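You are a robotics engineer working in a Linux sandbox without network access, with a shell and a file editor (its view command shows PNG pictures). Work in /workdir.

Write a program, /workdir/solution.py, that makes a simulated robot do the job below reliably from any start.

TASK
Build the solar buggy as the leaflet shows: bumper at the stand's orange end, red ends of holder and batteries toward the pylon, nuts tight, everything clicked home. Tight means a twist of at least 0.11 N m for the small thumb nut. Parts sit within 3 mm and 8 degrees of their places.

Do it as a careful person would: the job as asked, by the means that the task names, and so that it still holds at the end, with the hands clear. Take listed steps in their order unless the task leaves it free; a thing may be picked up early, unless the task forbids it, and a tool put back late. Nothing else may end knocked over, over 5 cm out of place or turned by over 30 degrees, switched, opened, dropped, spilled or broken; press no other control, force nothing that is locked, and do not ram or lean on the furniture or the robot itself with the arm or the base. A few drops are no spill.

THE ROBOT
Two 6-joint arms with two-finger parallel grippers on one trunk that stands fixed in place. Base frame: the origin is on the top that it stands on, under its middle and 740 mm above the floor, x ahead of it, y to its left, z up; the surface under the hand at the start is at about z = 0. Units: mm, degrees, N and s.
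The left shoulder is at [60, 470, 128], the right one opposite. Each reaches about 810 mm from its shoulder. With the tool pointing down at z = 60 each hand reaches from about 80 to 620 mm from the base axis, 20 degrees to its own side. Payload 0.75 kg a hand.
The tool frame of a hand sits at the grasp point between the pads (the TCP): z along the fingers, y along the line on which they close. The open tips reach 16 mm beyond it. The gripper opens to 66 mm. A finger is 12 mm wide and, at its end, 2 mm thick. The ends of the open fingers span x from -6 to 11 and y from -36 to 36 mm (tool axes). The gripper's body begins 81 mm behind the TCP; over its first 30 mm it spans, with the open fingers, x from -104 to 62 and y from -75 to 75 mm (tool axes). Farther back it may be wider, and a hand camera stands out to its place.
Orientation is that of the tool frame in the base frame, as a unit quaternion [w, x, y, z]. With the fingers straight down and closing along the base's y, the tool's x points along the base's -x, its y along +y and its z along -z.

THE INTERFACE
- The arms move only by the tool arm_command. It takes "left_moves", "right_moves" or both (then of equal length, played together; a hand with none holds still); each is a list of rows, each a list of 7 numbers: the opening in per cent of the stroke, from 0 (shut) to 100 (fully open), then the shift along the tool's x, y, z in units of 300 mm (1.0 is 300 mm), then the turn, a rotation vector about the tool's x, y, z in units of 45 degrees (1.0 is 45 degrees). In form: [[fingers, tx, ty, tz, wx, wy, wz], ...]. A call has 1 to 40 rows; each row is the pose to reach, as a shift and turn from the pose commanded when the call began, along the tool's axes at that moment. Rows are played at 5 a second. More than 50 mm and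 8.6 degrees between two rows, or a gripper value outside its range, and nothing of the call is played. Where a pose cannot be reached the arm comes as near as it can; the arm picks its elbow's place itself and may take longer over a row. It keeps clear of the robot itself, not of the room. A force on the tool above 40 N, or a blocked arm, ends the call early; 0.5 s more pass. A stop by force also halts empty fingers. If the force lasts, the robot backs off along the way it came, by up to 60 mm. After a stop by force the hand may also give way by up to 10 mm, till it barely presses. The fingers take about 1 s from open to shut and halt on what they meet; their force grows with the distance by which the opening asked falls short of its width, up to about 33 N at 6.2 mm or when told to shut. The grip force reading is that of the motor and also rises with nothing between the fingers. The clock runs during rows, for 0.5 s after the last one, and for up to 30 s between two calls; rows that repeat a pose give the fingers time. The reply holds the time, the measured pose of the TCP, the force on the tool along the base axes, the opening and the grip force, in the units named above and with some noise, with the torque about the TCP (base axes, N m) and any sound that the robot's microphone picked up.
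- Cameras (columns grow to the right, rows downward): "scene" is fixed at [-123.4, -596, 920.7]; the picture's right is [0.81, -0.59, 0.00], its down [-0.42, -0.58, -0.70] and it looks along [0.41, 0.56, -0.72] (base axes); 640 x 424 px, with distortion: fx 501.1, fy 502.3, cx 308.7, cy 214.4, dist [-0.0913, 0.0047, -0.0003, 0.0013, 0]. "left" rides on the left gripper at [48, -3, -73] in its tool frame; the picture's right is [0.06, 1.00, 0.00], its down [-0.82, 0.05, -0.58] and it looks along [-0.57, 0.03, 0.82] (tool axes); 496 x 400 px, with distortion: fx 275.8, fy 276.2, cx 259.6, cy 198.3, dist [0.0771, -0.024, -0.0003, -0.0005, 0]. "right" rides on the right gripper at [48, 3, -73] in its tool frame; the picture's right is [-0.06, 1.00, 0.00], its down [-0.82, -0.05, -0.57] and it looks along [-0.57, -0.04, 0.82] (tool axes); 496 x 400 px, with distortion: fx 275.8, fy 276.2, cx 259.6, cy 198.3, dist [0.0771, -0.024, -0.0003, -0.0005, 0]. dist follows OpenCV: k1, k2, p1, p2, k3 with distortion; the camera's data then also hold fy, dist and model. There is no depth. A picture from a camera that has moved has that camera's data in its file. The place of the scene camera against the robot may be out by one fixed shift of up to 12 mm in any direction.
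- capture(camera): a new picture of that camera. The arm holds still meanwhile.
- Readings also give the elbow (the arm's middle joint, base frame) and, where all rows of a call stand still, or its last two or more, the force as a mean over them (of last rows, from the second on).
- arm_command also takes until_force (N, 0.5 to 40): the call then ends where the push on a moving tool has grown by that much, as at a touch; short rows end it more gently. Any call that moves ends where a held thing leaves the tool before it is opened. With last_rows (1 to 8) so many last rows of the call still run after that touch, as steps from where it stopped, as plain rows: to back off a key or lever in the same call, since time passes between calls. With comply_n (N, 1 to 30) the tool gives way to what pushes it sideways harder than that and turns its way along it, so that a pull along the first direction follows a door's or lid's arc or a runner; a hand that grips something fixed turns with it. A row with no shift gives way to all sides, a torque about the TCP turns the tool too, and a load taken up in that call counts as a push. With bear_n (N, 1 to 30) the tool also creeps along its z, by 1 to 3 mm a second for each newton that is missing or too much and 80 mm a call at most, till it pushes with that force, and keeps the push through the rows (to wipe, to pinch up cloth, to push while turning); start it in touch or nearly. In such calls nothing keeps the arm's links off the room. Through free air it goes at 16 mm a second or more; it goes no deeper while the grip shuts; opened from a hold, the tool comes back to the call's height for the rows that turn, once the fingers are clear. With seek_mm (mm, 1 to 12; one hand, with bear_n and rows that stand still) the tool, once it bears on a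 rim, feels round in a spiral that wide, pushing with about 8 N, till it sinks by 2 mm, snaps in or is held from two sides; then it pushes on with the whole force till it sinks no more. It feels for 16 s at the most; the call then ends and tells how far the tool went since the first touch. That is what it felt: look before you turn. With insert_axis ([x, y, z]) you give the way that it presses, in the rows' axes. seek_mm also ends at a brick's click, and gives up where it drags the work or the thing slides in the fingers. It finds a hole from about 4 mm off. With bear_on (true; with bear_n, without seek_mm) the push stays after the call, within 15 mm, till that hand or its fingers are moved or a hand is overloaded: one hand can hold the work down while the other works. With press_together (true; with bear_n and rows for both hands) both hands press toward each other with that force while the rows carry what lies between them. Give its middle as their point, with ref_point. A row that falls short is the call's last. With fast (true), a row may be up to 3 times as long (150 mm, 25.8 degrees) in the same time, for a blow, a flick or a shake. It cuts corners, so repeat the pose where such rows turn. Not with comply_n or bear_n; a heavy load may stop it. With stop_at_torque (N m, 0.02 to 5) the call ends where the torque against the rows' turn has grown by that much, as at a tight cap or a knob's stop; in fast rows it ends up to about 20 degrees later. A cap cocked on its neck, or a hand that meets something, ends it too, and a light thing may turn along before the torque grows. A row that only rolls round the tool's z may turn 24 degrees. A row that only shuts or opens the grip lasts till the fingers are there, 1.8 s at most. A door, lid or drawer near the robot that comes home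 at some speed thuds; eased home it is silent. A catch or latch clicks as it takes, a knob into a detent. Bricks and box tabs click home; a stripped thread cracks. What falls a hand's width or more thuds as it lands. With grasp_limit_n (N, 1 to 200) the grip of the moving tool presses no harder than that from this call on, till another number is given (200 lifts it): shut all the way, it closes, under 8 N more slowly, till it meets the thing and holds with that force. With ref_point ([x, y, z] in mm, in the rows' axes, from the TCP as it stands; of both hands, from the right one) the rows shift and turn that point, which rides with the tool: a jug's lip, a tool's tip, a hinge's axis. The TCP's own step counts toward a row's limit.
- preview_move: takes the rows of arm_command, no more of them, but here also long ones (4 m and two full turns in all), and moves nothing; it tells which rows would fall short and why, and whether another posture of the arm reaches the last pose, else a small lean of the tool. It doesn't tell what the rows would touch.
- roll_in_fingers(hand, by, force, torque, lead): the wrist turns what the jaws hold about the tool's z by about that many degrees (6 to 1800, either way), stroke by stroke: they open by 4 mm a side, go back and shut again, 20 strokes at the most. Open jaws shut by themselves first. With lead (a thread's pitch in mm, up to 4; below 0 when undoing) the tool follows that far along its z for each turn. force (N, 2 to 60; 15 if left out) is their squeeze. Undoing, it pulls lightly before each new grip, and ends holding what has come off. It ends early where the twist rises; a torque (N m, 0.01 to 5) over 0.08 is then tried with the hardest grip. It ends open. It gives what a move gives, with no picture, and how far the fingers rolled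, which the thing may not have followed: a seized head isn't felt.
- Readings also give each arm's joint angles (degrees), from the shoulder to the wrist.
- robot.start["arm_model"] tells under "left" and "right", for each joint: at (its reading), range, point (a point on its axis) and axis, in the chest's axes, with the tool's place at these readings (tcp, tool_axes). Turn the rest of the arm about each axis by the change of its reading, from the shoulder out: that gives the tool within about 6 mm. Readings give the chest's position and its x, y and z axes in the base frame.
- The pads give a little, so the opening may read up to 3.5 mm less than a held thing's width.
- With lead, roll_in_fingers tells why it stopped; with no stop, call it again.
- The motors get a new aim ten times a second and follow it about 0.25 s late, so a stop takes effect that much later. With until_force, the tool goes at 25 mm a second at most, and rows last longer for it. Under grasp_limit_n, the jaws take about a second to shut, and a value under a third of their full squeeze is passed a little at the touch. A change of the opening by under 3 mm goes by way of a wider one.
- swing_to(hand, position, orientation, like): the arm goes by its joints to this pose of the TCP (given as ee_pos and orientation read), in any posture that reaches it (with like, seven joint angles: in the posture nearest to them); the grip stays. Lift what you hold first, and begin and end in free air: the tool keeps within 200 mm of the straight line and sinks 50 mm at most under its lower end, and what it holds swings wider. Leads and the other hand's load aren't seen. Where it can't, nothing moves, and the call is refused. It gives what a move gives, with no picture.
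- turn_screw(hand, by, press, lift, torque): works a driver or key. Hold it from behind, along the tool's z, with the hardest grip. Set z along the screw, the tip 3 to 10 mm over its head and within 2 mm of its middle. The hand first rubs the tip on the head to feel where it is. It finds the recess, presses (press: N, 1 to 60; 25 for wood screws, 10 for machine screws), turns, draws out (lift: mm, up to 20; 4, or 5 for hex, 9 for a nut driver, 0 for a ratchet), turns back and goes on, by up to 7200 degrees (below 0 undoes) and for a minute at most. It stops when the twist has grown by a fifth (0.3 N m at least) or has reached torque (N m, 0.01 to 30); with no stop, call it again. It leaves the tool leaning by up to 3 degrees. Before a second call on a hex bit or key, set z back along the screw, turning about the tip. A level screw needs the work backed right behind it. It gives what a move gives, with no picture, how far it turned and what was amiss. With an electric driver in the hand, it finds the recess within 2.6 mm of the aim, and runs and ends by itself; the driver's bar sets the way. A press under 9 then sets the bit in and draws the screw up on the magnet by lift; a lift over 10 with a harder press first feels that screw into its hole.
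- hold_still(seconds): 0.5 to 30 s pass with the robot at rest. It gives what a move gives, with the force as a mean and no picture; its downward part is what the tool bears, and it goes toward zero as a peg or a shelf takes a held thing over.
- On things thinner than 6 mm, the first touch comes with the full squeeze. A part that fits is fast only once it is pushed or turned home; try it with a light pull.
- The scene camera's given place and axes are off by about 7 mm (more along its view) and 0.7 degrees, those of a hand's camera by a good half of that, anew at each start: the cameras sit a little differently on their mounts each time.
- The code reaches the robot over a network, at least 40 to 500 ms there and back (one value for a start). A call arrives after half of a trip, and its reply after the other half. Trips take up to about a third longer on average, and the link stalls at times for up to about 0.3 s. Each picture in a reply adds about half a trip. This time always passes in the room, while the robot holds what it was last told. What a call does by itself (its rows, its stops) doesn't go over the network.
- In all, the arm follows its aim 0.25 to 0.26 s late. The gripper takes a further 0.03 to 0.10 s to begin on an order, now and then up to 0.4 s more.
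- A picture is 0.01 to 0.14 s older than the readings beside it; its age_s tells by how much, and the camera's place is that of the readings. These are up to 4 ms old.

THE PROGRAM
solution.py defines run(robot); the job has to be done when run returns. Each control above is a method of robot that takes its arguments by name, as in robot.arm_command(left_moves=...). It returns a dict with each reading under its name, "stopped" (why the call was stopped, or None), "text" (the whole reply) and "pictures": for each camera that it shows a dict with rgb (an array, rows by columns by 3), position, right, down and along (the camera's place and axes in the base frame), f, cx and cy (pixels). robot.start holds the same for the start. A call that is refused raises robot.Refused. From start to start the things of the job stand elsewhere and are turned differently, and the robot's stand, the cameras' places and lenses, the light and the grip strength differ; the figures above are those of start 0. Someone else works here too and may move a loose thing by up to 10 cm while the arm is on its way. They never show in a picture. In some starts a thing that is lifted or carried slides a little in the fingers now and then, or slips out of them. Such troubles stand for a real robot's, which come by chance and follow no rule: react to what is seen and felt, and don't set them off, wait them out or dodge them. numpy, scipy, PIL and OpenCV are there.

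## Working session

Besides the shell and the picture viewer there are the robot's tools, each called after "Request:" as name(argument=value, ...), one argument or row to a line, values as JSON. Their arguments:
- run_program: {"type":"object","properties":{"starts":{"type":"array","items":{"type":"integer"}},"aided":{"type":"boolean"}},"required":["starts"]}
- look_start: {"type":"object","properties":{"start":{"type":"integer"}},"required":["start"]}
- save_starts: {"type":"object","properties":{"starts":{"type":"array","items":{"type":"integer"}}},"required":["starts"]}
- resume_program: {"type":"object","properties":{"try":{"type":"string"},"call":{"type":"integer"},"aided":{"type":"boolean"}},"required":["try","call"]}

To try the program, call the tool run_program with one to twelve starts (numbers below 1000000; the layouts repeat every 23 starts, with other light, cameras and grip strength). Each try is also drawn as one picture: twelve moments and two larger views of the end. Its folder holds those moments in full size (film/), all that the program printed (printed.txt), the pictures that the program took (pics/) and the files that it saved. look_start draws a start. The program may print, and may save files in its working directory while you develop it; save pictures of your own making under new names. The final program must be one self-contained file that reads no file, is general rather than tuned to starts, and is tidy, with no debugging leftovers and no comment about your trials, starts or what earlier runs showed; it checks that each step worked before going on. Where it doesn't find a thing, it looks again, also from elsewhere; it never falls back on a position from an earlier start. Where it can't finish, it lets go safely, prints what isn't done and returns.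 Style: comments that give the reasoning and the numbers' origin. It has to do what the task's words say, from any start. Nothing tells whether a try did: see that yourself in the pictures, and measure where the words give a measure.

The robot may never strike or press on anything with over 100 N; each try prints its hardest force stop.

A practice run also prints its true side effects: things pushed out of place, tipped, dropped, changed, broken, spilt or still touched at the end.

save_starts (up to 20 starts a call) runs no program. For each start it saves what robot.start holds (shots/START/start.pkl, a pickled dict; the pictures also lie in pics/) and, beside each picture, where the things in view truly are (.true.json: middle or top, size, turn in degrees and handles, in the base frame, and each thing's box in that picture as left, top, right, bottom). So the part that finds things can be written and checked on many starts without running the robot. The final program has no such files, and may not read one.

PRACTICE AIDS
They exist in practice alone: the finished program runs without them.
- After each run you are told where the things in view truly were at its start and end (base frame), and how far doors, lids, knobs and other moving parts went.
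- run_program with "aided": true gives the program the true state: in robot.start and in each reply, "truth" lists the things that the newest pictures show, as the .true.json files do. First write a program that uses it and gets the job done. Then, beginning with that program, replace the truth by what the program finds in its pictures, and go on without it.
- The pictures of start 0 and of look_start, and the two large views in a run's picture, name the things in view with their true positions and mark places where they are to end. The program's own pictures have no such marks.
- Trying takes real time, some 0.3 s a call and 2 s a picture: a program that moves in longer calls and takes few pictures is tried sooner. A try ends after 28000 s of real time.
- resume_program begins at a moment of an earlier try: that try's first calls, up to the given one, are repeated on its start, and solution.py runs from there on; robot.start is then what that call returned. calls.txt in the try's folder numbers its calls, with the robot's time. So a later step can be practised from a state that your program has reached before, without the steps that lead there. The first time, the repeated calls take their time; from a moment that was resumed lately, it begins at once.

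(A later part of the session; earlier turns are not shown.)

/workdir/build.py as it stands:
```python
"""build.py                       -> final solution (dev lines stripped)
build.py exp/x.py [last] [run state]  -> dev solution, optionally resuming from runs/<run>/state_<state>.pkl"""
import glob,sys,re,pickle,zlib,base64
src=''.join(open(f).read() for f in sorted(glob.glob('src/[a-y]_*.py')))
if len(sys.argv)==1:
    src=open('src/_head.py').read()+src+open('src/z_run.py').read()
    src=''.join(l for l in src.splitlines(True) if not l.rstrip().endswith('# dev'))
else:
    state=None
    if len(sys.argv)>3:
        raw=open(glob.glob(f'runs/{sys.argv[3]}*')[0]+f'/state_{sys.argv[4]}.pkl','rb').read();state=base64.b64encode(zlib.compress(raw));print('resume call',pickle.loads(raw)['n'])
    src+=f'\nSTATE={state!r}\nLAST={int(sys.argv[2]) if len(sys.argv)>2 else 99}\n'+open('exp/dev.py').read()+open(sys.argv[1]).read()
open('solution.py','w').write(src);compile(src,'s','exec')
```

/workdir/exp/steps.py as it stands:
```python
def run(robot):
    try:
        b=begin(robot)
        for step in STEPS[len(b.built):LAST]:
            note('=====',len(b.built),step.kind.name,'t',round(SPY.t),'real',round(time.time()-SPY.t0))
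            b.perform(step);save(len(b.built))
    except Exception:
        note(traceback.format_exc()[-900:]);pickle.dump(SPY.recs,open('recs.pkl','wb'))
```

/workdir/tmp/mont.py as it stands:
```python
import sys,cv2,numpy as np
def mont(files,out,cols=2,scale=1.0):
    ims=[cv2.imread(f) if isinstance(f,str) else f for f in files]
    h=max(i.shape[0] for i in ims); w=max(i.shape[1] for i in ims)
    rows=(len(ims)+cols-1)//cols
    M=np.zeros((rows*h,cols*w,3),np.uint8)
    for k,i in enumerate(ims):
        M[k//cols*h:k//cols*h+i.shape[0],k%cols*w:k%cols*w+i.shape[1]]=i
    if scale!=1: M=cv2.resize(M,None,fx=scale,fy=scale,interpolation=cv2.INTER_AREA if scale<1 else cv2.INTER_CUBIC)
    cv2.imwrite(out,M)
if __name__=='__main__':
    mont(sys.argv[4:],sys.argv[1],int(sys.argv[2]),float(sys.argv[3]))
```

```bash
cd /workdir; cat src/g_plan.py; cat exp/dev.py; cat tmp/z1.py
```

```text
# ------------------------------------------------------------------ the job
# The leaflet's steps in their order. Seats are poses in the chassis's frame.

class Step:
    """lead_in: how far out of its seat a part is clear of what it goes onto. It goes in along its own -z."""

    def __init__(self, kind, seat, lead_in, clicks=True):
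        self.kind, self.seat, self.lead_in, self.clicks = kind, seat, lead_in, clicks


PANEL_SEAT = DECK + 36
CRADLE = DECK + 60.3
STEPS = [
    Step(CHASSIS, np.eye(4), 6, False),
    *(Step(AXLE, shift(x, 0, 10.8 - WHEEL), 12.5, False) for x in (FRONT_AXLE, REAR_AXLE)),
    *(Step(KEEPER, shift(x, 0, BLOCK_TOP), 5.5) for x in (FRONT_AXLE, REAR_AXLE)),
    Step(BUMPER, shift(BUMPER_PEGS, 0, DECK), 9.3),
    Step(SWITCH, shift(SWITCH_POCKET, 0, DECK), 5.4),
    Step(HOLDER, shift(BAY, 0, DECK), 7.8),
    *(Step(BATTERY, shift(BAY, y, DECK + 2.2), 15.5) for y in (15.2, -15.2)),
    *(Step(SPACER, shift(BAY + x, 0, DECK), POST_TOP - DECK, False) for x in (POST, -POST)),
    Step(PANEL, shift(BAY, 0, PANEL_SEAT), POST_TOP - PANEL_SEAT, False),
    *(Step(NUT, shift(BAY + x, 0, PANEL_SEAT + 3.5), POST_TOP - PANEL_SEAT - 3.5, False) for x in (POST, -POST)),
    Step(PYLON, shift(PYLON_POCKET, 0, DECK), 7.8),
    Step(MOTOR, shift(PYLON_POCKET, 0, CRADLE), 6.7),
    Step(CLIP, shift(PYLON_POCKET, 0, CRADLE), 15),
    Step(PROPELLER, shift(PYLON_POCKET - 17.5, 0, CRADLE + 7.5) @ spin("y", -90), 6.5),
]


class Pinch:
    """Two faces to hold a part by: their middle, the heading of the line between them, and their distance."""

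    def __init__(self, middle, yaw, width, cost=0.0, frame=np.eye(4), reaches=(9, 6, 4, 2), leans=range(-180, 180, 10)):
        self.frame = frame @ pose(middle) @ spin("z", yaw - 90)
        self.width, self.cost, self.reaches, self.leans = width, cost, reaches, leans


def all_round(middle, width, cost=0.0, **options):
    return [Pinch(middle, yaw, width, cost, **options) for yaw in range(0, 180, 15)]


PINCHES = {
    CHASSIS: [Pinch((BAY + x, 0, 5), 90, 58, abs(x) / 20, reaches=(4, 3, 2)) for x in (0, -20, 20)]
    + [Pinch((BAY, y, 7.5), 90, 2.6, 6, reaches=(3.5,)) for y in (27.7, -27.7)],
    AXLE: [Pinch((0, 0, WHEEL), 0, 12, 0, AXLE.rolled(a), reaches=(5, 4, 3)) for a in range(0, 180, 15)],
    KEEPER: [Pinch((0, 0, 5), 0, 24, reaches=(4, 3, 2)), Pinch((0, 0, 5), 90, 56, 3, reaches=(4, 3, 2))],
    BUMPER: [Pinch((x, 0, 9), 90, 56, abs(x) / 4) for x in (0, 2, -2)] + [Pinch((0, 0, 8), 0, 14)],
    SWITCH: [Pinch((0, 0, 11), 90, 22, reaches=(2.5,)), Pinch((0, 0, 11), 0, 12, reaches=(2.5,))],
    HOLDER: [Pinch((x, 0, 5.5), 90, 15, reaches=(3, 2)) for x in (17.5, -17.5)]
    + [Pinch((x, 0, 4.5), 90, 50, 3, reaches=(3, 2)) for x in (18, -18)]
    + [Pinch((0, y, 9), 0, 59, 3, reaches=(6, 4)) for y in (15, -15)],
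    BATTERY: [Pinch((0, 0, 7), 90, 14, 0, BATTERY.rolled(a), reaches=(5, 4, 3)) for a in range(0, 180, 15)]
    + [Pinch((0, 0, 7), 0, 50, 3, reaches=(5, 4))],
    SPACER: all_round((0, 0, 27), 14),
    PANEL: [Pinch((x, 0, 1.7), 90, 56, abs(x) / 10, reaches=(5, 3, 1)) for x in (0, -15, 15)],
    NUT: all_round((0, 0, 8), 20.6, reaches=(4, 3)),
    PYLON: [Pinch((0, 0, 62), 90, 28, reaches=(9, 6)), Pinch((0, 0, 62), 0, 31.6, reaches=(9, 6))],
    MOTOR: [Pinch((0, 0, 7.5), 90, 19.8, reaches=(5, 4, 3))],
    CLIP: [Pinch((0, 0, 13), 90, 27), Pinch((0, 0, 14), 0, 11.8, 2)],
    PROPELLER: [Pinch((0, 0, 10), yaw, 21, reaches=(1.6,), leans=(0, 10, -10)) for yaw in (28, 118)],
}


# ------------------------------------------------------------------ planning

PAD_X = 3.6  # the middle of a fingertip along the tool's x
HOVER = 55.0  # from this far back the camera sees a part whole and the fingers are clear of it
ROBOT = Thing(Kind("robot", rod("z", (0, 0), (0, 45), 62, "grey") + rod("z", (0, 0), (45, 800), 30, "grey") + mirrored(
    rod("z", (60, 470), (0, 30), 125, "black") + rod("z", (60, 470), (30, 200), 70, "black"), "y"), "black", 360), np.eye(4))


def surface_points(x, y, z, step):
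    grid = np.stack(np.meshgrid(*(np.linspace(a, b, 2 + int((b - a) / step)) for a, b in (x, y, z)), indexing="ij"), -1)
    inner = np.zeros(grid.shape[:3], bool)
    inner[1:-1, 1:-1, 1:-1] = True
    return grid[~inner]


@functools.lru_cache(None)
def hand_points(opening):
    """Points on the hand as rows of x, y, z and the extra room that each is given."""
    rows, table = [], np.array(FINGER[::-1], float)
    for z in [16, 13, 10, 7, 4, 0, -4, -8, -12, -16, -20, -26, -32, -39, -46, -54, -62, -70, -78]:
        x0, x1, thick = (np.interp(z, table[:, 0], table[:, k]) for k in (1, 2, 3))
        ring = surface_points((x0, x1), (opening / 2, opening / 2 + thick), (z, z), 3.5 if z > -21 else 7)
        rows += [np.c_[np.unique(ring, axis=0) * [1, side, 1], np.full(len(ring) // 2, np.interp(z, (-60, 0), (3, 0)))]
                 for side in (-1, 1)]
    camera, body, housing, wrist = (((28, 68), (-25, 25), (-90, -62)), ((-104, 62), (-75, 75), (-111, -81)),
                                    ((-125, 55), (-50, 50), (-165, -111)), ((-50, 50), (-50, 50), (-250, -165)))
    for block, step in ((camera, 8), (body, 16), (housing, 25), (wrist, 35)):
        points = surface_points(*block, step)
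        rows.append(np.c_[points, np.full(len(points), step / 3)])
    return np.concatenate(rows)


class Room:
    """Tells how near points come to the things and the clutter on the table."""

    def __init__(self, things, layers):
        self.things, self.layers, self._openings = things, layers, {}

    @staticmethod
    def layered(heights):
        """For each 6 mm of height: how far it is to the nearest clutter that rises above it."""
        return np.array([(np.minimum(cv2.distanceTransform(np.uint8(heights <= z), cv2.DIST_L2, 5), 99) - 0.5) * GRID
                         for z in range(0, 102, 6)])

    def distances(self, points, enough):
        """Each point's distance from the nearest obstacle, up to enough."""
        cells = ((points - [GRID_X[0, 0] - GRID / 2, GRID_Y[0, 0] - GRID / 2, 0]) / [GRID, GRID, 6]).astype(int)
        i, j, k = np.clip(cells, 0, np.array(self.layers.shape)[[1, 2, 0]] - 1).T
        least = np.minimum(self.layers[k, i, j], enough)
        low, high, farthest = points.min(0), points.max(0), np.max(enough)
        for thing in self.things:
            centre = thing.centre()
            if np.linalg.norm(centre - np.clip(centre, low, high)) < thing.solid.radius + farthest:
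                local = apply(inverse(thing.pose), points)
                near = np.maximum(local - thing.solid.high, thing.solid.low - local).max(1) < least
                if near.any():
                    least[near] = np.minimum(least[near], thing.solid.distance(local[near]))
        return least

    def hand_clearance(self, tool, opening, enough):
        hand = hand_points(round(opening))
        points, extra = apply(tool, hand[:, :3]), hand[:, 3]
        if (points[:, 2] - extra).min() < 0.9:
            return -9.0
        return (self.distances(points, extra + enough) - extra).min()

    def widest_opening(self, tool, width):
        """The opening that leaves the fingers most room between the part and its neighbours, and that room."""
        key = width, (np.r_[tool[:3, 3] * 3, tool[:3, 1:3].ravel() * 100].round() + 0).tobytes()
        if key not in self._openings:
            best, clear = (-9.0, width), self.hand_clearance(tool, width, 4)
            for play in sorted({min(play, (STROKE - width) / 2) for play in (1.9, 2.8, 4, 6)}) if clear > 0 else ():
                clear = min(clear, self.hand_clearance(tool, width + 2 * play, 4))
                if clear < best[0]:
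                    break
                best = min(clear, play - 0.5), width + 2 * play
            self._openings[key] = best[::-1]
        return self._openings[key]


class Grasp:
    """A pose of the tool in the part's frame."""

    def __init__(self, kind, pinch, t, cost):
        self.kind, self.pinch, self.width, self.pose, self.cost = kind, pinch, pinch.width, t, cost

    def fits(self):
        """Whether the hand is clear of the part itself."""
        hand, solid = hand_points(round(self.width + 3)), self.kind.solid
        points = apply(self.pose, hand[:, :3])
        near = np.maximum(points - solid.high, solid.low - points).max(1) < 10
        return not near.any() or (solid.distance(points[near]) - hand[near, 3]).min() > 0.3


@functools.lru_cache(None)
def grasps(kind):
    """All ways to put the fingers on the part's pinches."""
    # A nut has to sit on the axis that the hand rolls about.
    x = 0 if kind is NUT else -PAD_X
    return [Grasp(kind, pinch, pinch.frame @ spin("y", lean) @ DOWN @ spin("z", flip) @ shift(x, 0, reach - 16),
                  pinch.cost + 0.4 * (pinch.reaches[0] - reach))
            for pinch in PINCHES[kind] for lean in pinch.leans for flip in (0, 180) for reach in pinch.reaches]


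UP = np.array([0, 0, 1.0])


def awkwardness(arm, tools, widths, out=UP, most_lean=56):
    """A cost for each tool pose from the joints' limits and its lean against out; inf where it's out of the question."""
    cost = np.full(tools.shape[:-2], np.inf)
    lean = np.degrees(np.arccos(np.clip(-tools[..., :3, 2] @ out, -1, 1)))
    tips = (tools[..., 2, 3] + 16 * tools[..., 2, 2] + PAD_X * tools[..., 2, 0] - 5 * np.abs(tools[..., 2, 0])
            - (widths / 2 + 4) * np.abs(tools[..., 2, 1]))
    chosen = (lean < most_lean) & (tips > 0.9)
    margin = np.minimum(*(arm.margin(arm.roughly(tools[chosen] @ shift(z=-back))) for back in (0, HOVER)))
    cost[chosen] = np.where(margin > 0, (lean[chosen] / 15) ** 2 + 12 / (np.abs(margin) + 4), np.inf)
    return cost


class Stance:
    """An arm with its hand round a part at t: the opening to use, and a cost."""

    def __init__(self, arm, grasp, t, opening, cost):
        self.arm, self.grasp, self.part, self.opening, self.cost = arm, grasp, t, opening, cost


def stance(arm, grasp, t, room, way_out=45 * UP):
    """Checks a grasp on a part at t, which comes or goes by the shift way_out. None where it won't do."""
    tool = t @ grasp.pose
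    cost = awkwardness(arm, tool[None], grasp.width, unit(way_out))[0]
    if np.isinf(cost) or arm.margin(arm.roughly(pose(way_out) @ tool)) < 0 or not grasp.fits:
        return None
    opening, clear = room.widest_opening(tool, grasp.width)
    if clear < 0.5 or any(room.hand_clearance(other, opening, 1) < 0.5 for other in (tool @ shift(z=-HOVER), pose(way_out) @ tool)):
        return None
    return Stance(arm, grasp, t, opening, cost + 6 / (clear + 0.5) - 1.3)


class Planner:
    """Chooses arm and grasp for a step, with a stop on the table where no one grasp serves both ends."""

    def __init__(self, arms, step, frame, room):
        self.arms, self.step, self.kind, self.room = arms, step, step.kind, room
        if self.kind is PROPELLER:  # it may sit on its shaft at any angle
            rolls = [spin("z", a) for a in range(0, 90, 15)]
        else:
            rolls = [self.kind.rolled(a) for a in range(0, 360, 15)] if self.kind.axis else [np.eye(4)]
        self.seats = np.array([frame @ step.seat @ twin @ roll for twin in self.kind.twins for roll in rolls])
        self.out = (frame @ step.seat)[:3, 2]
        self.grasps = grasps(self.kind)
        self.poses, self.widths, self.costs = (np.array([getattr(grasp, name) for grasp in self.grasps])
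                                               for name in ("pose", "width", "cost"))
        self.seat_costs = self.bounds(self.seats[:, None], self.out, 3 if self.kind is NUT else 56)
        self._ends = {}

    def bounds(self, t, *lean_limits):
        """The least that each arm's grasps can cost on a part at t."""
        return np.array([awkwardness(arm, t @ self.poses, self.widths, *lean_limits) for arm in self.arms])

    def end(self, a, k):
        """The best stance for seating the part with arm a and grasp k."""
        if (a, k) not in self._ends:
            best = None
            for seat in np.argsort(self.seat_costs[a, :, k], kind="stable")[:8]:
                if self.seat_costs[a, seat, k] < (best.cost - 0.2 if best else np.inf):
                    option = stance(self.arms[a], self.grasps[k], self.seats[seat], self.room, self.out * (self.step.lead_in + 25))
                    best = option if option and (not best or option.cost < best.cost) else best
            self._ends[a, k] = best
        return self._ends[a, k]

    def cheapest(self, bounds, check, count=1, tries=300):
        """Checks arms and grasps in the order of their bounds; gives the best (cost, ...) that check returns."""
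        found = []
        for index in np.argsort(bounds, axis=None, kind="stable"):
            a, k = np.unravel_index(index, bounds.shape)
            if not tries or bounds[a, k] >= (found[count - 1][0] - 0.3 if len(found) >= count else np.inf):
                break
            if self.grasps[k].fits:
                tries, result = tries - 1, check(a, k)
                found = sorted(found + [result], key=lambda entry: entry[0]) if result else found
        return found[:count]

    def direct(self, t):
        """(cost, stance at the start, stance at the seat) for a part at t, or None."""
        def check(a, k):
            end = self.end(a, k)
            start = end and stance(self.arms[a], self.grasps[k], t, self.room)
            return start and (self.costs[k] + start.cost + 2 * end.cost, start, end)
        return next(iter(self.cheapest(self.costs + self.bounds(t) + 2 * self.seat_costs.min(1), check)), None)

    def free_spots(self):
        """Places on the table with room for the part, and a cost that is lower where there is more."""
        spots = np.array([(x, y, 0) for x in range(110, 500, 20) for y in range(-360, 361, 20)], float)
        room = np.min([self.room.distances(spots + [0, 0, z], 200.0) for z in (3, 14, 35)], 0)
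        spare = room - np.linalg.norm((self.kind.solid.high - self.kind.solid.low)[:2]) / 2 * (0.4 if self.kind is CHASSIS else 1)
        return spots[spare > 10], 60 / np.minimum(spare[spare > 10], 50)

    def stopover(self, t, rest, held=None):
        """(cost, stance at the start, stance on the table) that leaves the part lying in rest, well placed to go on.

        held: the stance of a hand that already has the part."""
        level = np.array([on_table(0, 0, yaw) @ rest.pose for yaw in range(0, 360, 30)])

        def leans(lying):
            """What each grasp's lean costs on a part that lies so."""
            usable = np.isfinite(np.min([self.bounds(on_table(330, y, yaw) @ lying).min(0) for y in (250, -250) for yaw in (0, 90)], 0))
            return np.where(usable, (np.degrees(np.arccos(np.clip(-(lying @ self.poses)[:, 2, 2], -1, 1))) / 15) ** 2, np.inf)
        lying = leans(rest.pose)

        def first(a, k):
            start = stance(self.arms[a], self.grasps[k], t, self.room)
            return start and (self.costs[k] + start.cost + lying[k], start, lying[k])

        def last(a, k):
            end = self.end(a, k)
            return end and (self.costs[k] + 2 * end.cost + lying[k], end, lying[k])
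        legs = [[(0, held, 0)] if held else self.cheapest(self.costs + self.bounds(t) + lying, first, 10)]
        if rest is self.kind.rests[0]:
            legs.append(self.cheapest(self.costs + 2 * self.seat_costs.min(1) + lying, last, 10))
        spots, crowding = self.free_spots()
        if not all(legs) or not len(spots):
            return None
        places = np.array([pose(spot) for spot in spots])[:, None] @ level
        costs = [np.array([cost - lean + awkwardness(leg.arm, places @ leg.grasp.pose, leg.grasp.width) for cost, leg, lean in options])
                 for options in legs]
        bounds = sum(cost.min(0) for cost in costs) + crowding[:, None]
        outline = apply(pose(self.kind.solid.middle), surface_points(*np.outer(self.kind.solid.high - self.kind.solid.low, [-0.5, 0.5]), 12))
        for index in np.argsort(bounds, axis=None, kind="stable")[:150]:
            i, j = np.unravel_index(index, bounds.shape)
            if np.isfinite(bounds[i, j]) and self.room.distances(apply(places[i, j], outline), 8.0).min() > 7:
                chosen = [options[cost[:, i, j].argmin()][1] for options, cost in zip(legs, costs)]
                there = [stance(leg.arm, leg.grasp, places[i, j], self.room) for leg in chosen]
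                if all(there):
                    return bounds[i, j], chosen[0], there[0]
        return None

import pickle,time,zlib,base64,traceback
np.set_printoptions(precision=2,suppress=True,linewidth=250)
class Spy:
    def __init__(s,robot,n=0):
        s.robot,s.n,s.start,s.Refused,s.t,s.recs=robot,n,robot.start,robot.Refused,0,[];s.truth=[];s.log=open('log.txt','w');s.raw=open('raw.txt','w');s.t0=time.time()
    def __getattr__(s,name):
        def call(**k):
            r=getattr(s.robot,name)(**k);s.n+=1;s.truth=r.get('truth') or s.truth;s.t=r.get('time_s',s.t)
            if name!='capture':
                o={a:b for a,b in k.items() if not a.endswith('_moves')}
                s.raw.write(f"#{s.n} {name} {o} {[(a,len(b),np.round(b[-1],3).tolist()) for a,b in k.items() if a.endswith('_moves')]}\n{r.get('text')}\n");s.raw.flush()
                odd={a:b for a,b in r.items() if not a.startswith(('left','right','chest','time_s','text','pictures','truth')) and b}
                if r.get('stopped') or r.get('heard'): note('   !',r.get('heard') or '',(r.get('stopped') or '')[:150])
            return r
        return call
SPY=None
def fmt(v):
    return f'{v:.2f}' if isinstance(v,(float,np.floating)) else str(np.round(v,2)+0) if isinstance(v,np.ndarray) else str(v)
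def note(*a,**k):
    if SPY is None: return
    SPY.log.write(f'{SPY.n} '+' '.join(map(fmt,a))+'\n');SPY.log.flush()
    if k:
        if 'shot' in k: s=k.pop('shot');k.update(arm=s.arm.name,q=s.q,gap=s.gap)
        SPY.recs.append(dict(k,n=SPY.n,what=a[0],built=len(B.built),kind=STEPS[min(len(B.built),len(STEPS)-1)].kind.name))
ALLK={k.name:k for k in PARTS+[STAND]}
def dump(b):
    th=lambda t:(t.kind.name,t.pose,t.kind.rests.index(t.rest))
    return dict(n=SPY.n,arms=[{k:v for k,v in a.__dict__.items() if k!='robot'} for a in b.arms],stand=th(b.stand),loose=[th(t) for t in b.loose],frame=b.frame(),
        leaflets=[(2*l.solid.high[1],l.pose) for l in b.leaflets],heights=b.heights.astype(np.uint8),built=[(STEPS.index(s),t) for s,t in b.built],busy=b.arms.index(b.busy) if b.busy else None)
def restore_builder(robot,d):
    b=Builder.__new__(Builder);b.robot=robot;b.arms=[]
    for v in d['arms']:
        a=Arm.__new__(Arm);a.__dict__.update(v);a.robot=robot;a.sounds='';b.arms.append(a)
    th=lambda n,p,r:Thing(ALLK[n],p,ALLK[n].rests[r])
    b.stand=th(*d['stand']);b.loose=[th(*x) for x in d['loose']];b.leaflets=[Thing(leaflet(w),p) for w,p in d['leaflets']]
    b.heights=d['heights'].astype(np.float32);b.layers=Room.layered(b.heights);b.built=[];b.buggy=None;b.busy=None if d['busy'] is None else b.arms[d['busy']]
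    b.load=b.last_seen=None
    for i in d['built']: b.add(*((STEPS[i],STEPS[i].seat) if isinstance(i,int) else (STEPS[i[0]],i[1])))
    if b.buggy: b.buggy.pose=d['frame']
    return b
def save(name):
    pickle.dump(dump(B),open(f'state_{name}.pkl','wb'));pickle.dump(SPY.recs,open('recs.pkl','wb'))
def begin(robot):
    global SPY,B
    if STATE:
        d=pickle.loads(zlib.decompress(base64.b64decode(STATE)));SPY=Spy(robot,d['n']);B=restore_builder(SPY,d)
    else:
        SPY=Spy(robot);B=Builder(SPY);B.survey();save(0)
        note('chart',[(t.kind.name,*t.pose[:2,3].round().astype(int).tolist()) for t in B.loose])
    return B
from core import *
# z1.py run n1 n2 ... : in-hand fit and base fit overlays
b,R=runrecs(sys.argv[1]);ims=[]
for n in map(int,sys.argv[2:]):
    rs=[r for r in R if r['n']==n];s=rs[0]['shot'];kind=ALLK[rs[0]['kind']];items=[]
    held=[r['held'] for r in rs if 'held' in r];fr=[r['frame'] for r in rs if 'frame' in r]
    hs=[(kind.solid,inverse(s.arm.mount)@held[0])] if held else []
    if held: items.append(hs[0])
    if fr: items.append((assembly(rs[0]['built']),inverse(s.camera())@fr[0],hs))
    for r in rs:
        if 'thing' in r: items.append((kind.solid,inverse(s.camera())@r['thing']))
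    ims.append(draw(s.view,items,pad=int(os.environ.get('PAD',35)),size=int(os.environ.get('SZ',420)),text=str(n)))
mont(ims,'m.png',int(os.environ.get('NC',3)))
```

```bash
cd /workdir; cat tmp/core.py; sed -n 1,400p src/d_vision.py
```

```text
# loads the source parts into one namespace for offline work
import glob,os,pickle,sys,json,time
_here=os.path.dirname(os.path.abspath(__file__))
for _f in sorted(glob.glob(_here+'/../src/[a-y]_*.py')):
    exec(compile(open(_f).read(),_f,'exec'))
STATE=None
exec(open(_here+'/../exp/dev.py').read())
np.set_printoptions(precision=2,suppress=True,linewidth=200)
from mont import mont
def rgbof(view):
    return np.clip(view.features@np.linalg.inv(TO_FEATURES).T,0,255).astype(np.uint8)
def draw(view,items,S=3,pad=15,roi=None,size=None,text=None):
    """items: list of Outline or (solid,t,others)"""
    ol=[o if isinstance(o,Outline) else Outline.of(view,o[0],o[1],o[2] if len(o)>2 else (),2.0) for o in items]
    im=rgbof(view)[:,:,::-1]
    if roi is None:
        px=np.concatenate([o.pixels.reshape(-1,2) for o in ol[:1]]+[np.zeros((0,2))])
        if not len(px): px=np.array([[0,0],[495,399]])
        lo=np.maximum(px.min(0)-pad,0).astype(int);hi=np.minimum(px.max(0)+pad,[496,400]).astype(int)
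    else: lo,hi=np.array(roi[:2]),np.array(roi[2:])
    if size: S=size/max(hi-lo)
    im=cv2.resize(np.ascontiguousarray(im[lo[1]:hi[1],lo[0]:hi[0]]),None,fx=S,fy=S,interpolation=cv2.INTER_CUBIC)
    for k,o in enumerate(ol):
        for p in o.pixels.reshape(-1,2):
            q=((p-lo+0.5)*S-0.5).round().astype(int)
            cv2.rectangle(im,(q[0],q[1]),(q[0]+int(S>2.5),q[1]+int(S>2.5)),[(255,0,255),(0,255,255),(0,255,0),(255,255,0)][k%4],-1)
    if text: cv2.putText(im,text,(3,12),0,0.42,(0,0,255),1)
    return im
def campose(p): 
    return pose(p['position'],Rotation.from_matrix(np.array([p['right'],p['down'],p['along']],float).T).as_matrix())
def runrecs(run):
    """records of a run with rebuilt shots"""
    from data import loadpic
    d=glob.glob(f'/workdir/runs/{run}*')[0]
    st=pickle.load(open(sorted(glob.glob(d+'/state_*.pkl'))[0],'rb'));b=restore_builder(None,st);arms={a.name:a for a in b.arms}
    out=[];shots={}
    caps=[int(l.split()[0]) for l in open(d+'/calls.txt') if 'capture' in l];pics=[f for f in sorted(glob.glob(d+'/pics/*.png'),key=lambda f:int(os.path.basename(f).split('_')[0])) if '/000_' not in f]
    caps=caps[len(caps)-len(pics):]
    for r in pickle.load(open(d+'/recs.pkl','rb')):
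        if 'arm' in r:
            f=pics[caps.index(r['n']):][:1] if r['n'] in caps else []
            if f and r['n'] not in shots: shots[r['n']]=Shot(arms[r['arm']],r['q'],r['gap'],loadpic(f[0]))
        r['shot']=shots.get(r['n']);out.append(r)
    return b,out
def assembly(n): return Solid([p for s in STEPS[:n] for p in moved(s.kind.pieces,s.seat)])


# -------------------------------------------------------------------- vision
# A thing is located by laying the edges of its solid on the edges in a hand
# camera's picture. All results are relative to that camera, so they don't
# suffer from the arm's own errors.


# Ranges of hue (degrees), vividness and brightness that the paints took in many lights.
COLOUR_RANGES = {
    "teal": ((190, 230), (0.25, 2), (20, 220)), "wood": ((55, 85), (0.13, 0.45), (90, 300)),
    "blue": ((238, 268), (0.33, 2), (25, 220)), "cell": ((236, 268), (0.16, 0.55), (25, 110)),
    "green": ((125, 180), (0.14, 2), (25, 230)), "orange": ((40, 62), (0.42, 2), (35, 240)),
    "pink": ((-8, 26), (0.17, 0.5), (40, 240)), "red": ((20, 39), (0.38, 2), (25, 200)),
    "slate": ((222, 272), (0.055, 0.17), (45, 175)), "yellow": ((64, 92), (0.45, 2), (35, 230)),
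    "purple": ((280, 325), (0.25, 2), (15, 190)), "black": ((0, 360), (0, 0.14), (0, 78)),
    "shaded black": ((0, 360), (0, 0.14), (0, 38)), "white": ((0, 360), (0, 0.09), (0, 400)), "table": ((0, 360), (0, 0.04), (62, 400)),
}


def finger_corners(gap, side):
    return np.array([(x, side * (gap / 2 + y), z) for z, x0, x1, thick in FINGER
                     for x in (x0, x1) for y in (0, thick)])


class View:
    """One picture, white balanced, with the fingers masked out."""

    def __init__(self, picture, gains, tool_in_camera, gap):
        self.focal = np.array([picture["f"], picture.get("fy", picture["f"])])
        self.centre = np.array([picture["cx"], picture["cy"]])
        self.lens = np.array(picture.get("dist", [0] * 5), float)
        rgb = picture["rgb"].astype(np.float32) * np.float32(gains)
        self.free = np.ones(rgb.shape[:2], np.uint8)
        for side in (-1, 1) if gap is not None else ():
            corners = self.pixels(apply(tool_in_camera, finger_corners(gap, side)))
            cv2.fillConvexPoly(self.free, cv2.convexHull(corners.round().astype(np.int32)), 0)
        self.free = cv2.erode(self.free, np.ones((7, 7), np.uint8), borderValue=0)
        features = rgb @ TO_FEATURES.T
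        few = features[::4, ::4][self.free[::4, ::4] > 0]
        grey = np.hypot(few[:, 1], few[:, 2]) < 0.1 * few[:, 0]
        level = np.percentile(few[grey, 0] if grey.sum() > 100 else few[:, 0], 75)
        self.features = features * np.float32(PAINTS["table"][0] / level)
        self._slopes, self._masks = {}, {}

    def matches(self, paint):
        """Mask of the pixels that could show this paint."""
        if paint not in self._masks:
            light, a, b = cv2.split(cv2.GaussianBlur(self.features, (0, 0), 1.5 if paint == "table" else 0.7))
            hue, vividness = np.degrees(np.arctan2(b, a)), np.hypot(a, b) / (light + 12)
            (hue_from, hue_to), (dull, vivid), (dark, bright) = COLOUR_RANGES[paint]
            if paint == "white":  # it differs from the grey table only by being brighter than its surroundings
                dark = 1.13 * cv2.medianBlur(np.clip(light, 0, 255).astype(np.uint8), 61)
            self._masks[paint] = (((hue - hue_from) % 360 <= hue_to - hue_from) & (vividness >= dull) & (vividness <= vivid)
                                  & (light >= dark) & (light <= bright) & (self.free > 0))
        return self._masks[paint]

    def pixels(self, points):
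        flat = points[..., :2] / np.maximum(points[..., 2:], 1.0)
        x, y = flat[..., 0], flat[..., 1]
        k1, k2, p1, p2, _ = self.lens
        r2 = np.minimum(x * x + y * y, 2.0)
        bent = flat * (1 + k1 * r2 + k2 * r2 * r2)[..., None]
        bent += np.stack([2 * p1 * x * y + p2 * (r2 + 2 * x * x), p1 * (r2 + 2 * y * y) + 2 * p2 * x * y], -1)
        return bent * self.focal + self.centre

    def rays(self, pixels):
        flat = (np.reshape(pixels, (-1, 1, 2)) - self.centre) / self.focal
        flat = cv2.undistortPoints(flat.astype(float), np.eye(3), self.lens)[:, 0]
        return unit(np.c_[flat, np.ones(len(flat))])

    @staticmethod
    def read(image, pixels):
        grid = np.float32(pixels).reshape(len(pixels), -1, 2)
        return cv2.remap(image, grid, None, cv2.INTER_LINEAR).reshape(pixels.shape[:-1] + image.shape[2:])

    @staticmethod
    def lies_on(mask, pixels):
        u, v = (np.clip(pixels[..., k] + 0.5, 0, mask.shape[1 - k] - 1).astype(int) for k in (0, 1))
        return mask[v, u] > 0

    def is_free(self, pixels):
        return self.lies_on(self.free, pixels)

    def slopes(self, blur):
        """Gradients of the features to the right and downward, per pixel."""
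        if blur not in self._slopes:
            smooth = cv2.GaussianBlur(self.features, (0, 0), blur)
            self._slopes[blur] = [cv2.Scharr(smooth, -1, *d, scale=1 / 32) * self.free[..., None]
                                  for d in ((1, 0), (0, 1))]
        return self._slopes[blur]

    def level_edges(self):
        """Ridges along the edges that run across the picture, whatever their colour and contrast."""
        slope = np.linalg.norm(self.slopes(0.6)[1], axis=2)
        slope /= slope + 4
        return slope - cv2.blur(slope, (1, 7))


def cast(scene, rays):
    """First hits of the camera's rays on a list of (solid, pose in the camera)."""
    depth = np.full(len(rays), np.inf)
    paint, normal, owner = np.zeros(len(rays), int), np.zeros((len(rays), 3)), np.full(len(rays), -1)
    for k, (solid, t) in enumerate(scene):
        middle = apply(t, solid.middle)
        near = np.flatnonzero((rays @ middle) ** 2 >= middle @ middle - solid.radius ** 2)
        if len(near):
            d, p, n = solid.cast(inverse(t)[:3, 3], rays[near] @ t[:3, :3])
            closer = d < depth[near]
            near = near[closer]
            depth[near], paint[near], normal[near], owner[near] = d[closer], p[closer], n[closer] @ t[:3, :3].T, k
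    return depth, paint, normal, owner


class Outline:
    """Short runs of edge that should show in a picture, and the step in colour across each."""

    def __init__(self, view, points, tangents, contrast, t):
        self.view, self.points, self.tangents, self.contrast = view, points, tangents, contrast
        self.place(t)

    def place(self, t):
        seen = apply(t, self.points)
        self.pixels = self.view.pixels(seen)
        along = self.view.pixels(seen + 0.1 * self.tangents @ t[:3, :3].T) - self.pixels
        self.normals = unit(along[..., ::-1] * [-1, 1])

    @classmethod
    def of(cls, view, solid, t, others=(), spacing=3.0):
        eye = inverse(t)[:3, 3]
        distance = max(np.linalg.norm(solid.middle - eye) - 0.3 * solid.radius, 60)
        step = 2 ** (round(2 * math.log2(spacing * distance / view.focal[0])) / 2)
        points, tangents = (v.reshape(-1, 3, 3) for v in solid.edges(eye, step))
        out = cls(view, points, tangents, np.zeros((len(points), 3)), t)
        sight = unit(points[:, 1] - eye)
        out.keep(view.is_free(out.pixels).all(1) & (apply(t, points[:, 1])[:, 2] > 20)
                 & (np.abs((sight * tangents[:, 1]).sum(1)) < 0.97))
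        if not len(out.points):
            return out
        # Two rays just beside each run tell whether it is hidden and what lies on its sides.
        sides = out.pixels[:, 1, None] + out.normals[:, 1, None] * np.array([[-0.6], [0.6]])
        rays = view.rays(sides)
        depth, paint, normal, owner = (v.reshape(len(sides), 2, -1) for v in cast([(solid, t), *others], rays))
        own = np.linalg.norm(out.points[:, 1] - eye, axis=1)
        behind = (depth[..., 0] - own[:, None]) / (own[:, None] / view.focal[0])
        slack = 1.2 + 1.5 / np.maximum(np.abs((rays.reshape(normal.shape) * normal).sum(2)), 0.1)
        visible = (behind > -slack).all(1) & ((behind < slack) & (owner[..., 0] == 0)).any(1)
        # The purple propeller is smooth: the creases between its pieces aren't real.
        creased = ((normal[:, 0] * normal[:, 1]).sum(1) < 0.8) & (paint[:, 0, 0] != PAINT_INDEX["purple"])
        differs = (paint[:, 0, 0] != paint[:, 1, 0]) | creased
        out.contrast = PAINT_FEATURES[paint[:, 1, 0]] - PAINT_FEATURES[paint[:, 0, 0]]
        out.keep(visible & (differs | (behind > slack + 4).any(1)))
        return out

    def keep(self, chosen):
        for name in ("points", "tangents", "contrast", "pixels", "normals"):
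            setattr(self, name, getattr(self, name)[chosen])

    def response(self, offsets, blur):
        """How well the picture's gradient answers each run when moved by (run, offset, 2) pixels."""
        where = self.pixels[:, :, None] + offsets[:, None]
        slope = sum((self.view.read(image, where) * np.float32(self.normals[:, :, None, k, None])).mean(1)
                    for k, image in enumerate(self.view.slopes(blur)))
        colour = np.linalg.norm(self.contrast[:, 1:], axis=1)[:, None]
        hue_step = (slope[..., 1:] * self.contrast[:, None, 1:]).sum(2) / np.maximum(colour, 1)
        # Shading can turn round all but the large steps in brightness.
        light = np.where(np.abs(self.contrast[:, :1]) > 75, slope[..., 0] * np.sign(self.contrast[:, :1]),
                         np.abs(slope[..., 0]))
        coloured = hue_step + np.minimum(0.5 * np.abs(slope[..., 0]), np.maximum(hue_step, 0))
        return np.maximum(np.where(colour > 25, coloured, light), 0)

    def weights(self):
        """Edges between different paints show in any light; creases may not."""
        return np.where(np.abs(self.contrast).max(1) > 25, 1.0, 0.45)

    def best_shift(self, reach):
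        """The shift of the whole outline, in pixels, that lays it on most edges; and its score."""
        grid = np.linspace(-1, 1, 2 * max(1, math.ceil(reach / 1.7)) + 1) * reach
        offsets = np.stack(np.meshgrid(grid, grid), -1).reshape(-1, 2)
        offsets = offsets[np.linalg.norm(offsets, axis=1) <= 1.1 * reach]
        answer = self.response(np.broadcast_to(offsets, (len(self.points),) + offsets.shape), 1.2)
        score = self.weights() @ (answer / (answer + 3)) / self.weights().sum()
        score -= 0.02 * (offsets ** 2).sum(1) / reach ** 2
        return offsets[score.argmax()], score.max()

    def candidates(self, reach):
        """Edges found along each run's normal: offsets in pixels and strengths from 0 to 1."""
        steps = np.arange(-reach, reach + 0.1, 0.5)
        answer = self.response(self.normals[:, 1, None] * steps[:, None], 0.6)
        before, middle, after = answer[:, :-2], answer[:, 1:-1], answer[:, 2:]
        peak = (middle > before) & (middle >= after)
        offsets = steps[1:-1] + 0.25 * (before - after) / np.minimum(before - 2 * middle + after, -1e-6) * peak
        strength = middle ** 2 / (middle ** 2 + 6) * (middle / (answer.max(1, keepdims=True) + 1e-6)) ** 0.5
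        return offsets, strength * peak

    def jacobian(self, t):
        """Pixels along each run's normal per twist of the thing."""
        point = self.points[:, 1]
        seen = apply(t, point)
        scaled = self.normals[:, 1] * self.view.focal / seen[:, 2:]
        push = np.c_[scaled, -(scaled * seen[:, :2]).sum(1) / seen[:, 2]] @ t[:3, :3]
        return np.c_[push, np.cross(point, push)]


class Fit:
    """A pose in the camera, what the picture alone knows of it, and how well it fits (0 to 1)."""

    def __init__(self, t, information=np.zeros((6, 6)), quality=0.0, runs=0):
        self.pose, self.information, self.quality, self.runs = t, information, quality, runs
        self.likeness = quality


def align(outline, t, prior, covariance, widths):
    """Weighted least squares onto the nearest edges, with a capture width that shrinks."""
    stiffness = np.linalg.inv(covariance)
    outline.place(t)
    offsets, strength = outline.candidates(2 * widths[0] + 1)
    start = outline.pixels[:, 1], outline.normals[:, 1]
    for width in widths:
        miss = offsets - ((outline.pixels[:, 1] - start[0]) * start[1]).sum(1)[:, None]
        near = strength * np.exp(-0.5 * (miss / width) ** 2)
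        total = near.sum(1)
        weight = outline.weights() * total / (total + 0.25)
        # Errors along one edge go together, so many runs count for less than their number.
        weight /= 0.5 ** 2 * max(1.0, weight.sum() / 40)
        rows = outline.jacobian(t)
        # Edges are seen about 0.12 mm out of place, so a thing's size tells its distance only so well.
        outward = outline.points[:, 1] - outline.points[:, 1].mean(0)
        swell = (rows[:, :3] * outward).sum(1) * 0.12 / (np.sqrt((outward ** 2).sum(1).mean()) + 1e-6)
        weighted = rows.T * weight - np.outer(rows.T @ (weight * swell), weight * swell) / (1 + weight @ swell ** 2)
        information, pull = weighted @ rows, weighted @ ((near * miss).sum(1) / (total + 1e-9))
        t = twisted(t, np.linalg.solve(information + stiffness, pull + stiffness @ twist_between(t, prior)))
        outline.place(t)
    quality = outline.weights() @ near.max(1) / outline.weights().sum()
    return Fit(t, information, quality, len(near))


def slid(outline, t, covariance, reach):
    """The likeliest change of pose that slides the outline onto the most edges within reach pixels."""
    wanted = outline.normals[:, 1] @ outline.best_shift(reach)[0]
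    rows = outline.jacobian(t)
    weighted = rows.T * 8 / len(rows)
    return twisted(t, np.linalg.solve(weighted @ rows + np.linalg.inv(covariance), weighted @ wanted))


def fit(view, solid, guess, covariance, reach=6.0, others=(), prior=None):
    """Locates a solid whose picture lies within reach pixels of the guess."""
    t, prior = guess, guess if prior is None else prior
    if reach > 2:
        outline = Outline.of(view, solid, t, others, 3.0)
        outline.keep(slice(None, None, 1 + len(outline.points) // 150))
        if len(outline.points) < 5:
            return Fit(guess)
        t = slid(outline, t, covariance, reach)
    for widths in ((2.5, 2.5, 2, 2, 1.5, 1.5), (1.3, 1.1, 1, 0.9, 0.9)):
        outline = Outline.of(view, solid, t, others, 3.0 if widths[0] > 2 else 2.0)
        if len(outline.points) < 5:
            return Fit(guess)
        found = align(outline, t, prior, covariance, widths)
        t = found.pose
    return found


def fit_from_afar(view, solid, guess, covariance, reach):
    """For large things with many look-alike edges: the strong ones are matched first."""
    def strong_edges(t):
        outline = Outline.of(view, solid, t)
        outline.keep(outline.weights() > 0.9)
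        outline.keep(slice(None, None, 1 + len(outline.points) // 150))
        return outline
    outline = strong_edges(guess)
    if len(outline.points) < 10:
        return Fit(guess)
    t = align(outline, slid(outline, guess, covariance, reach), guess, covariance, (7, 7, 6, 5, 4, 3)).pose
    return fit(view, solid, t, covariance, 0, prior=guess)


def finger_outline(view, gap, tool_in_camera):
    """The edges of both fingers that stand against the background: outer, tip and inner."""
    points, tangents = [], []
    for side in (-1, 1):
        for a, b, runs in (((15.6, 17.0, -19), (8.8, 2.4, 15), 10), ((7.6, 0, 16), (-0.4, 0, 16), 3),
                           ((-2.1, 0.2, 14), (-17.6, 4.5, -29), 14)):
            a, b = ((np.array(p) + [0, gap / 2, 0]) * [1, side, 1] for p in (a, b))
            points.append(a + (np.arange(3 * runs) + 0.5)[:, None] / (3 * runs) * (b - a))
            tangents.append(np.tile(unit(b - a) * side, (3 * runs, 1)))
    points, tangents = (np.concatenate(v).reshape(-1, 3, 3) for v in (points, tangents))
    return Outline(view, points, tangents, np.tile([100.0, 0, 0], (len(points), 1)), tool_in_camera)


def calibrate_camera(pictures, given_mount, gap):
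    """White balance from the grey table, and the camera's true place on the hand from the fingers."""
    colours = np.concatenate([p["rgb"][:140:3, ::3].reshape(-1, 3) for p in pictures]).astype(float) + 1
    colours = colours[colours.mean(1) > np.percentile(colours.mean(1), 30)]
    gains = 1 / np.median(colours / colours.mean(1)[:, None], 0)
    # Only the fingers stay in place from picture to picture, so only they stay sharp.
    blend = dict(pictures[0], rgb=np.percentile([p["rgb"] for p in pictures], 70, axis=0))
    view, given = View(blend, gains, None, None), inverse(given_mount)
    fits = []
    for depth in (-12, -8, -4, 0, 4, 8, 12):
        t = shift(z=depth) @ given
        outline = finger_outline(view, gap, t)
        t = shift(*outline.best_shift(30)[0] * t[2, 3] / view.focal) @ t
        for widths in ((6, 6, 5, 4, 3), (2, 1.5, 1, 1, 0.9)):
            found = align(outline, t, given, spread(6, 0.3), widths)
            t = found.pose
        fits.append(found)
    best = max(fits, key=lambda f: f.quality)
    return gains, inverse(best.pose), best.quality
```

View /workdir/runs/021_start3/film.png

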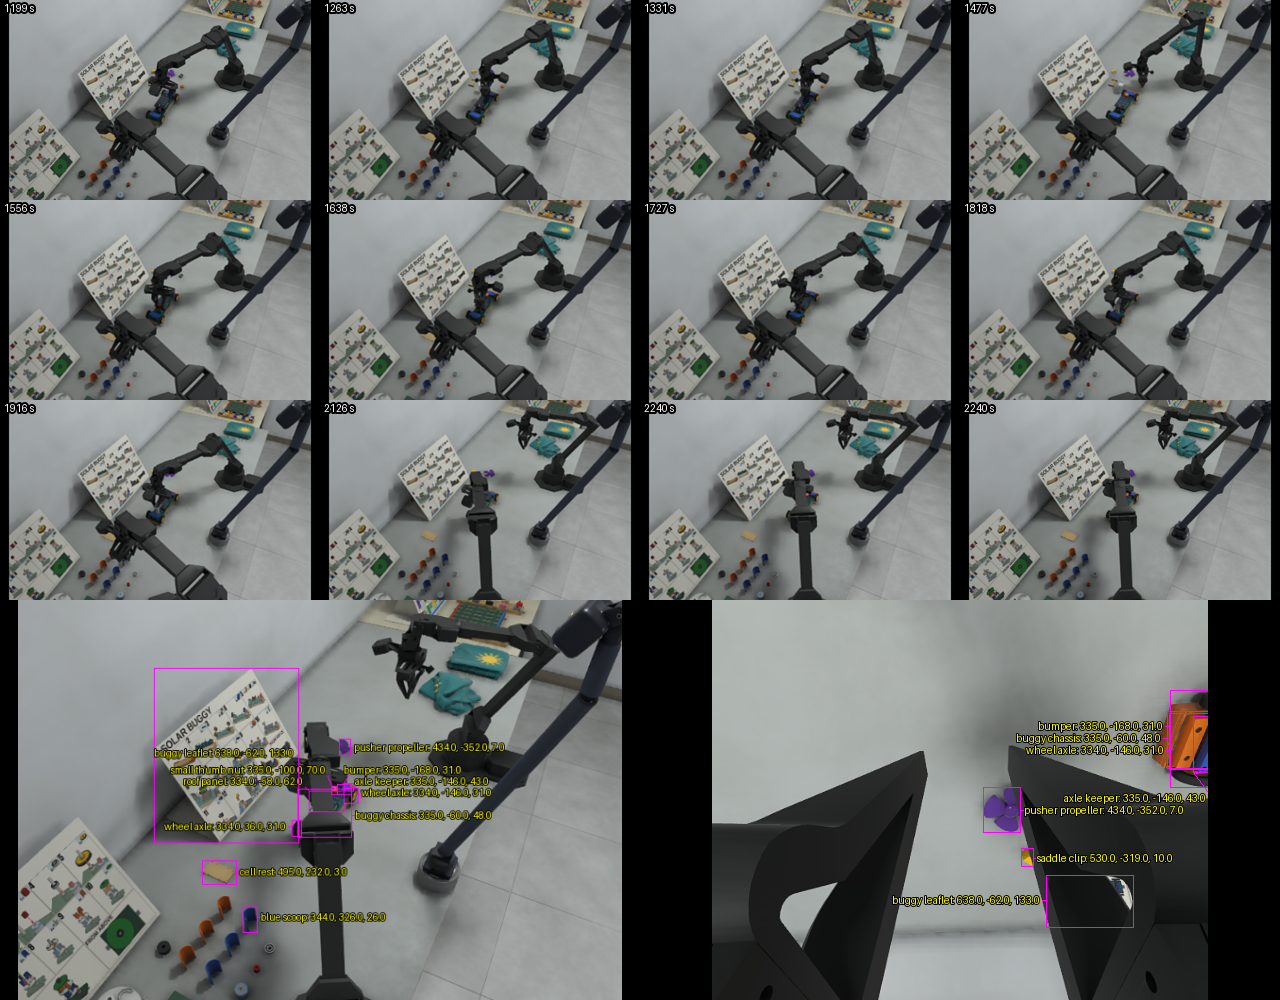

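```bash
cd /workdir/tmp; export OMP_NUM_THREADS=1; PAD=60 SZ=420 NC=3 python3 z1.py 021_start3 798 804 826 839 850 914; ls ../pics | head -30; ls ../runs
```

```text
002_start6
003_start0
004_start0
005_start0
006_start0
006_start6
007_start0
007_start3
007_start9
008_start0
008_start1
009_start0
009_start2
010_start0
010_start2
011_start0
011_start2
012_start0
012_start1
012_start2
012_start3
012_start4
012_start5
012_start6
012_start7
012_start8
012_start9
013_start10
013_start11
013_start12
013_start13
013_start14
013_start15
013_start16
013_start17
013_start18
013_start19
014_start0
015_start0
016_start0
017_start0
018_start0
019_start16
019_start18
019_start19
019_start3
019_start6
019_start8
020_start3
021_start3
```

View /workdir/tmp/m.png

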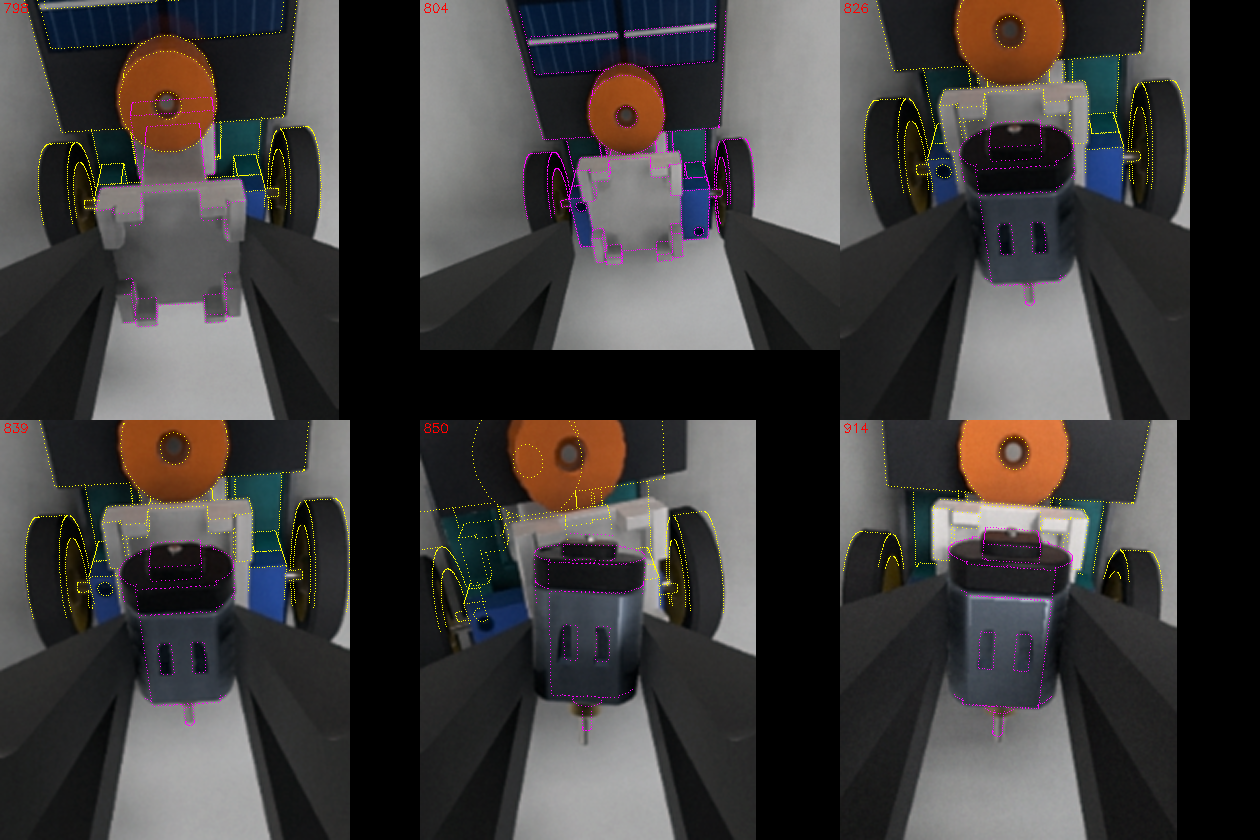

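```bash
cd /workdir; sed -i 's/Step(MOTOR, shift(PYLON_POCKET, 0, CRADLE), 6.7),/Step(MOTOR, shift(PYLON_POCKET, 0, CRADLE), 6.7, False),/' src/g_plan.py; python3 build.py exp/steps.py 19 021_start3 16
```

```text
resume call 804
```

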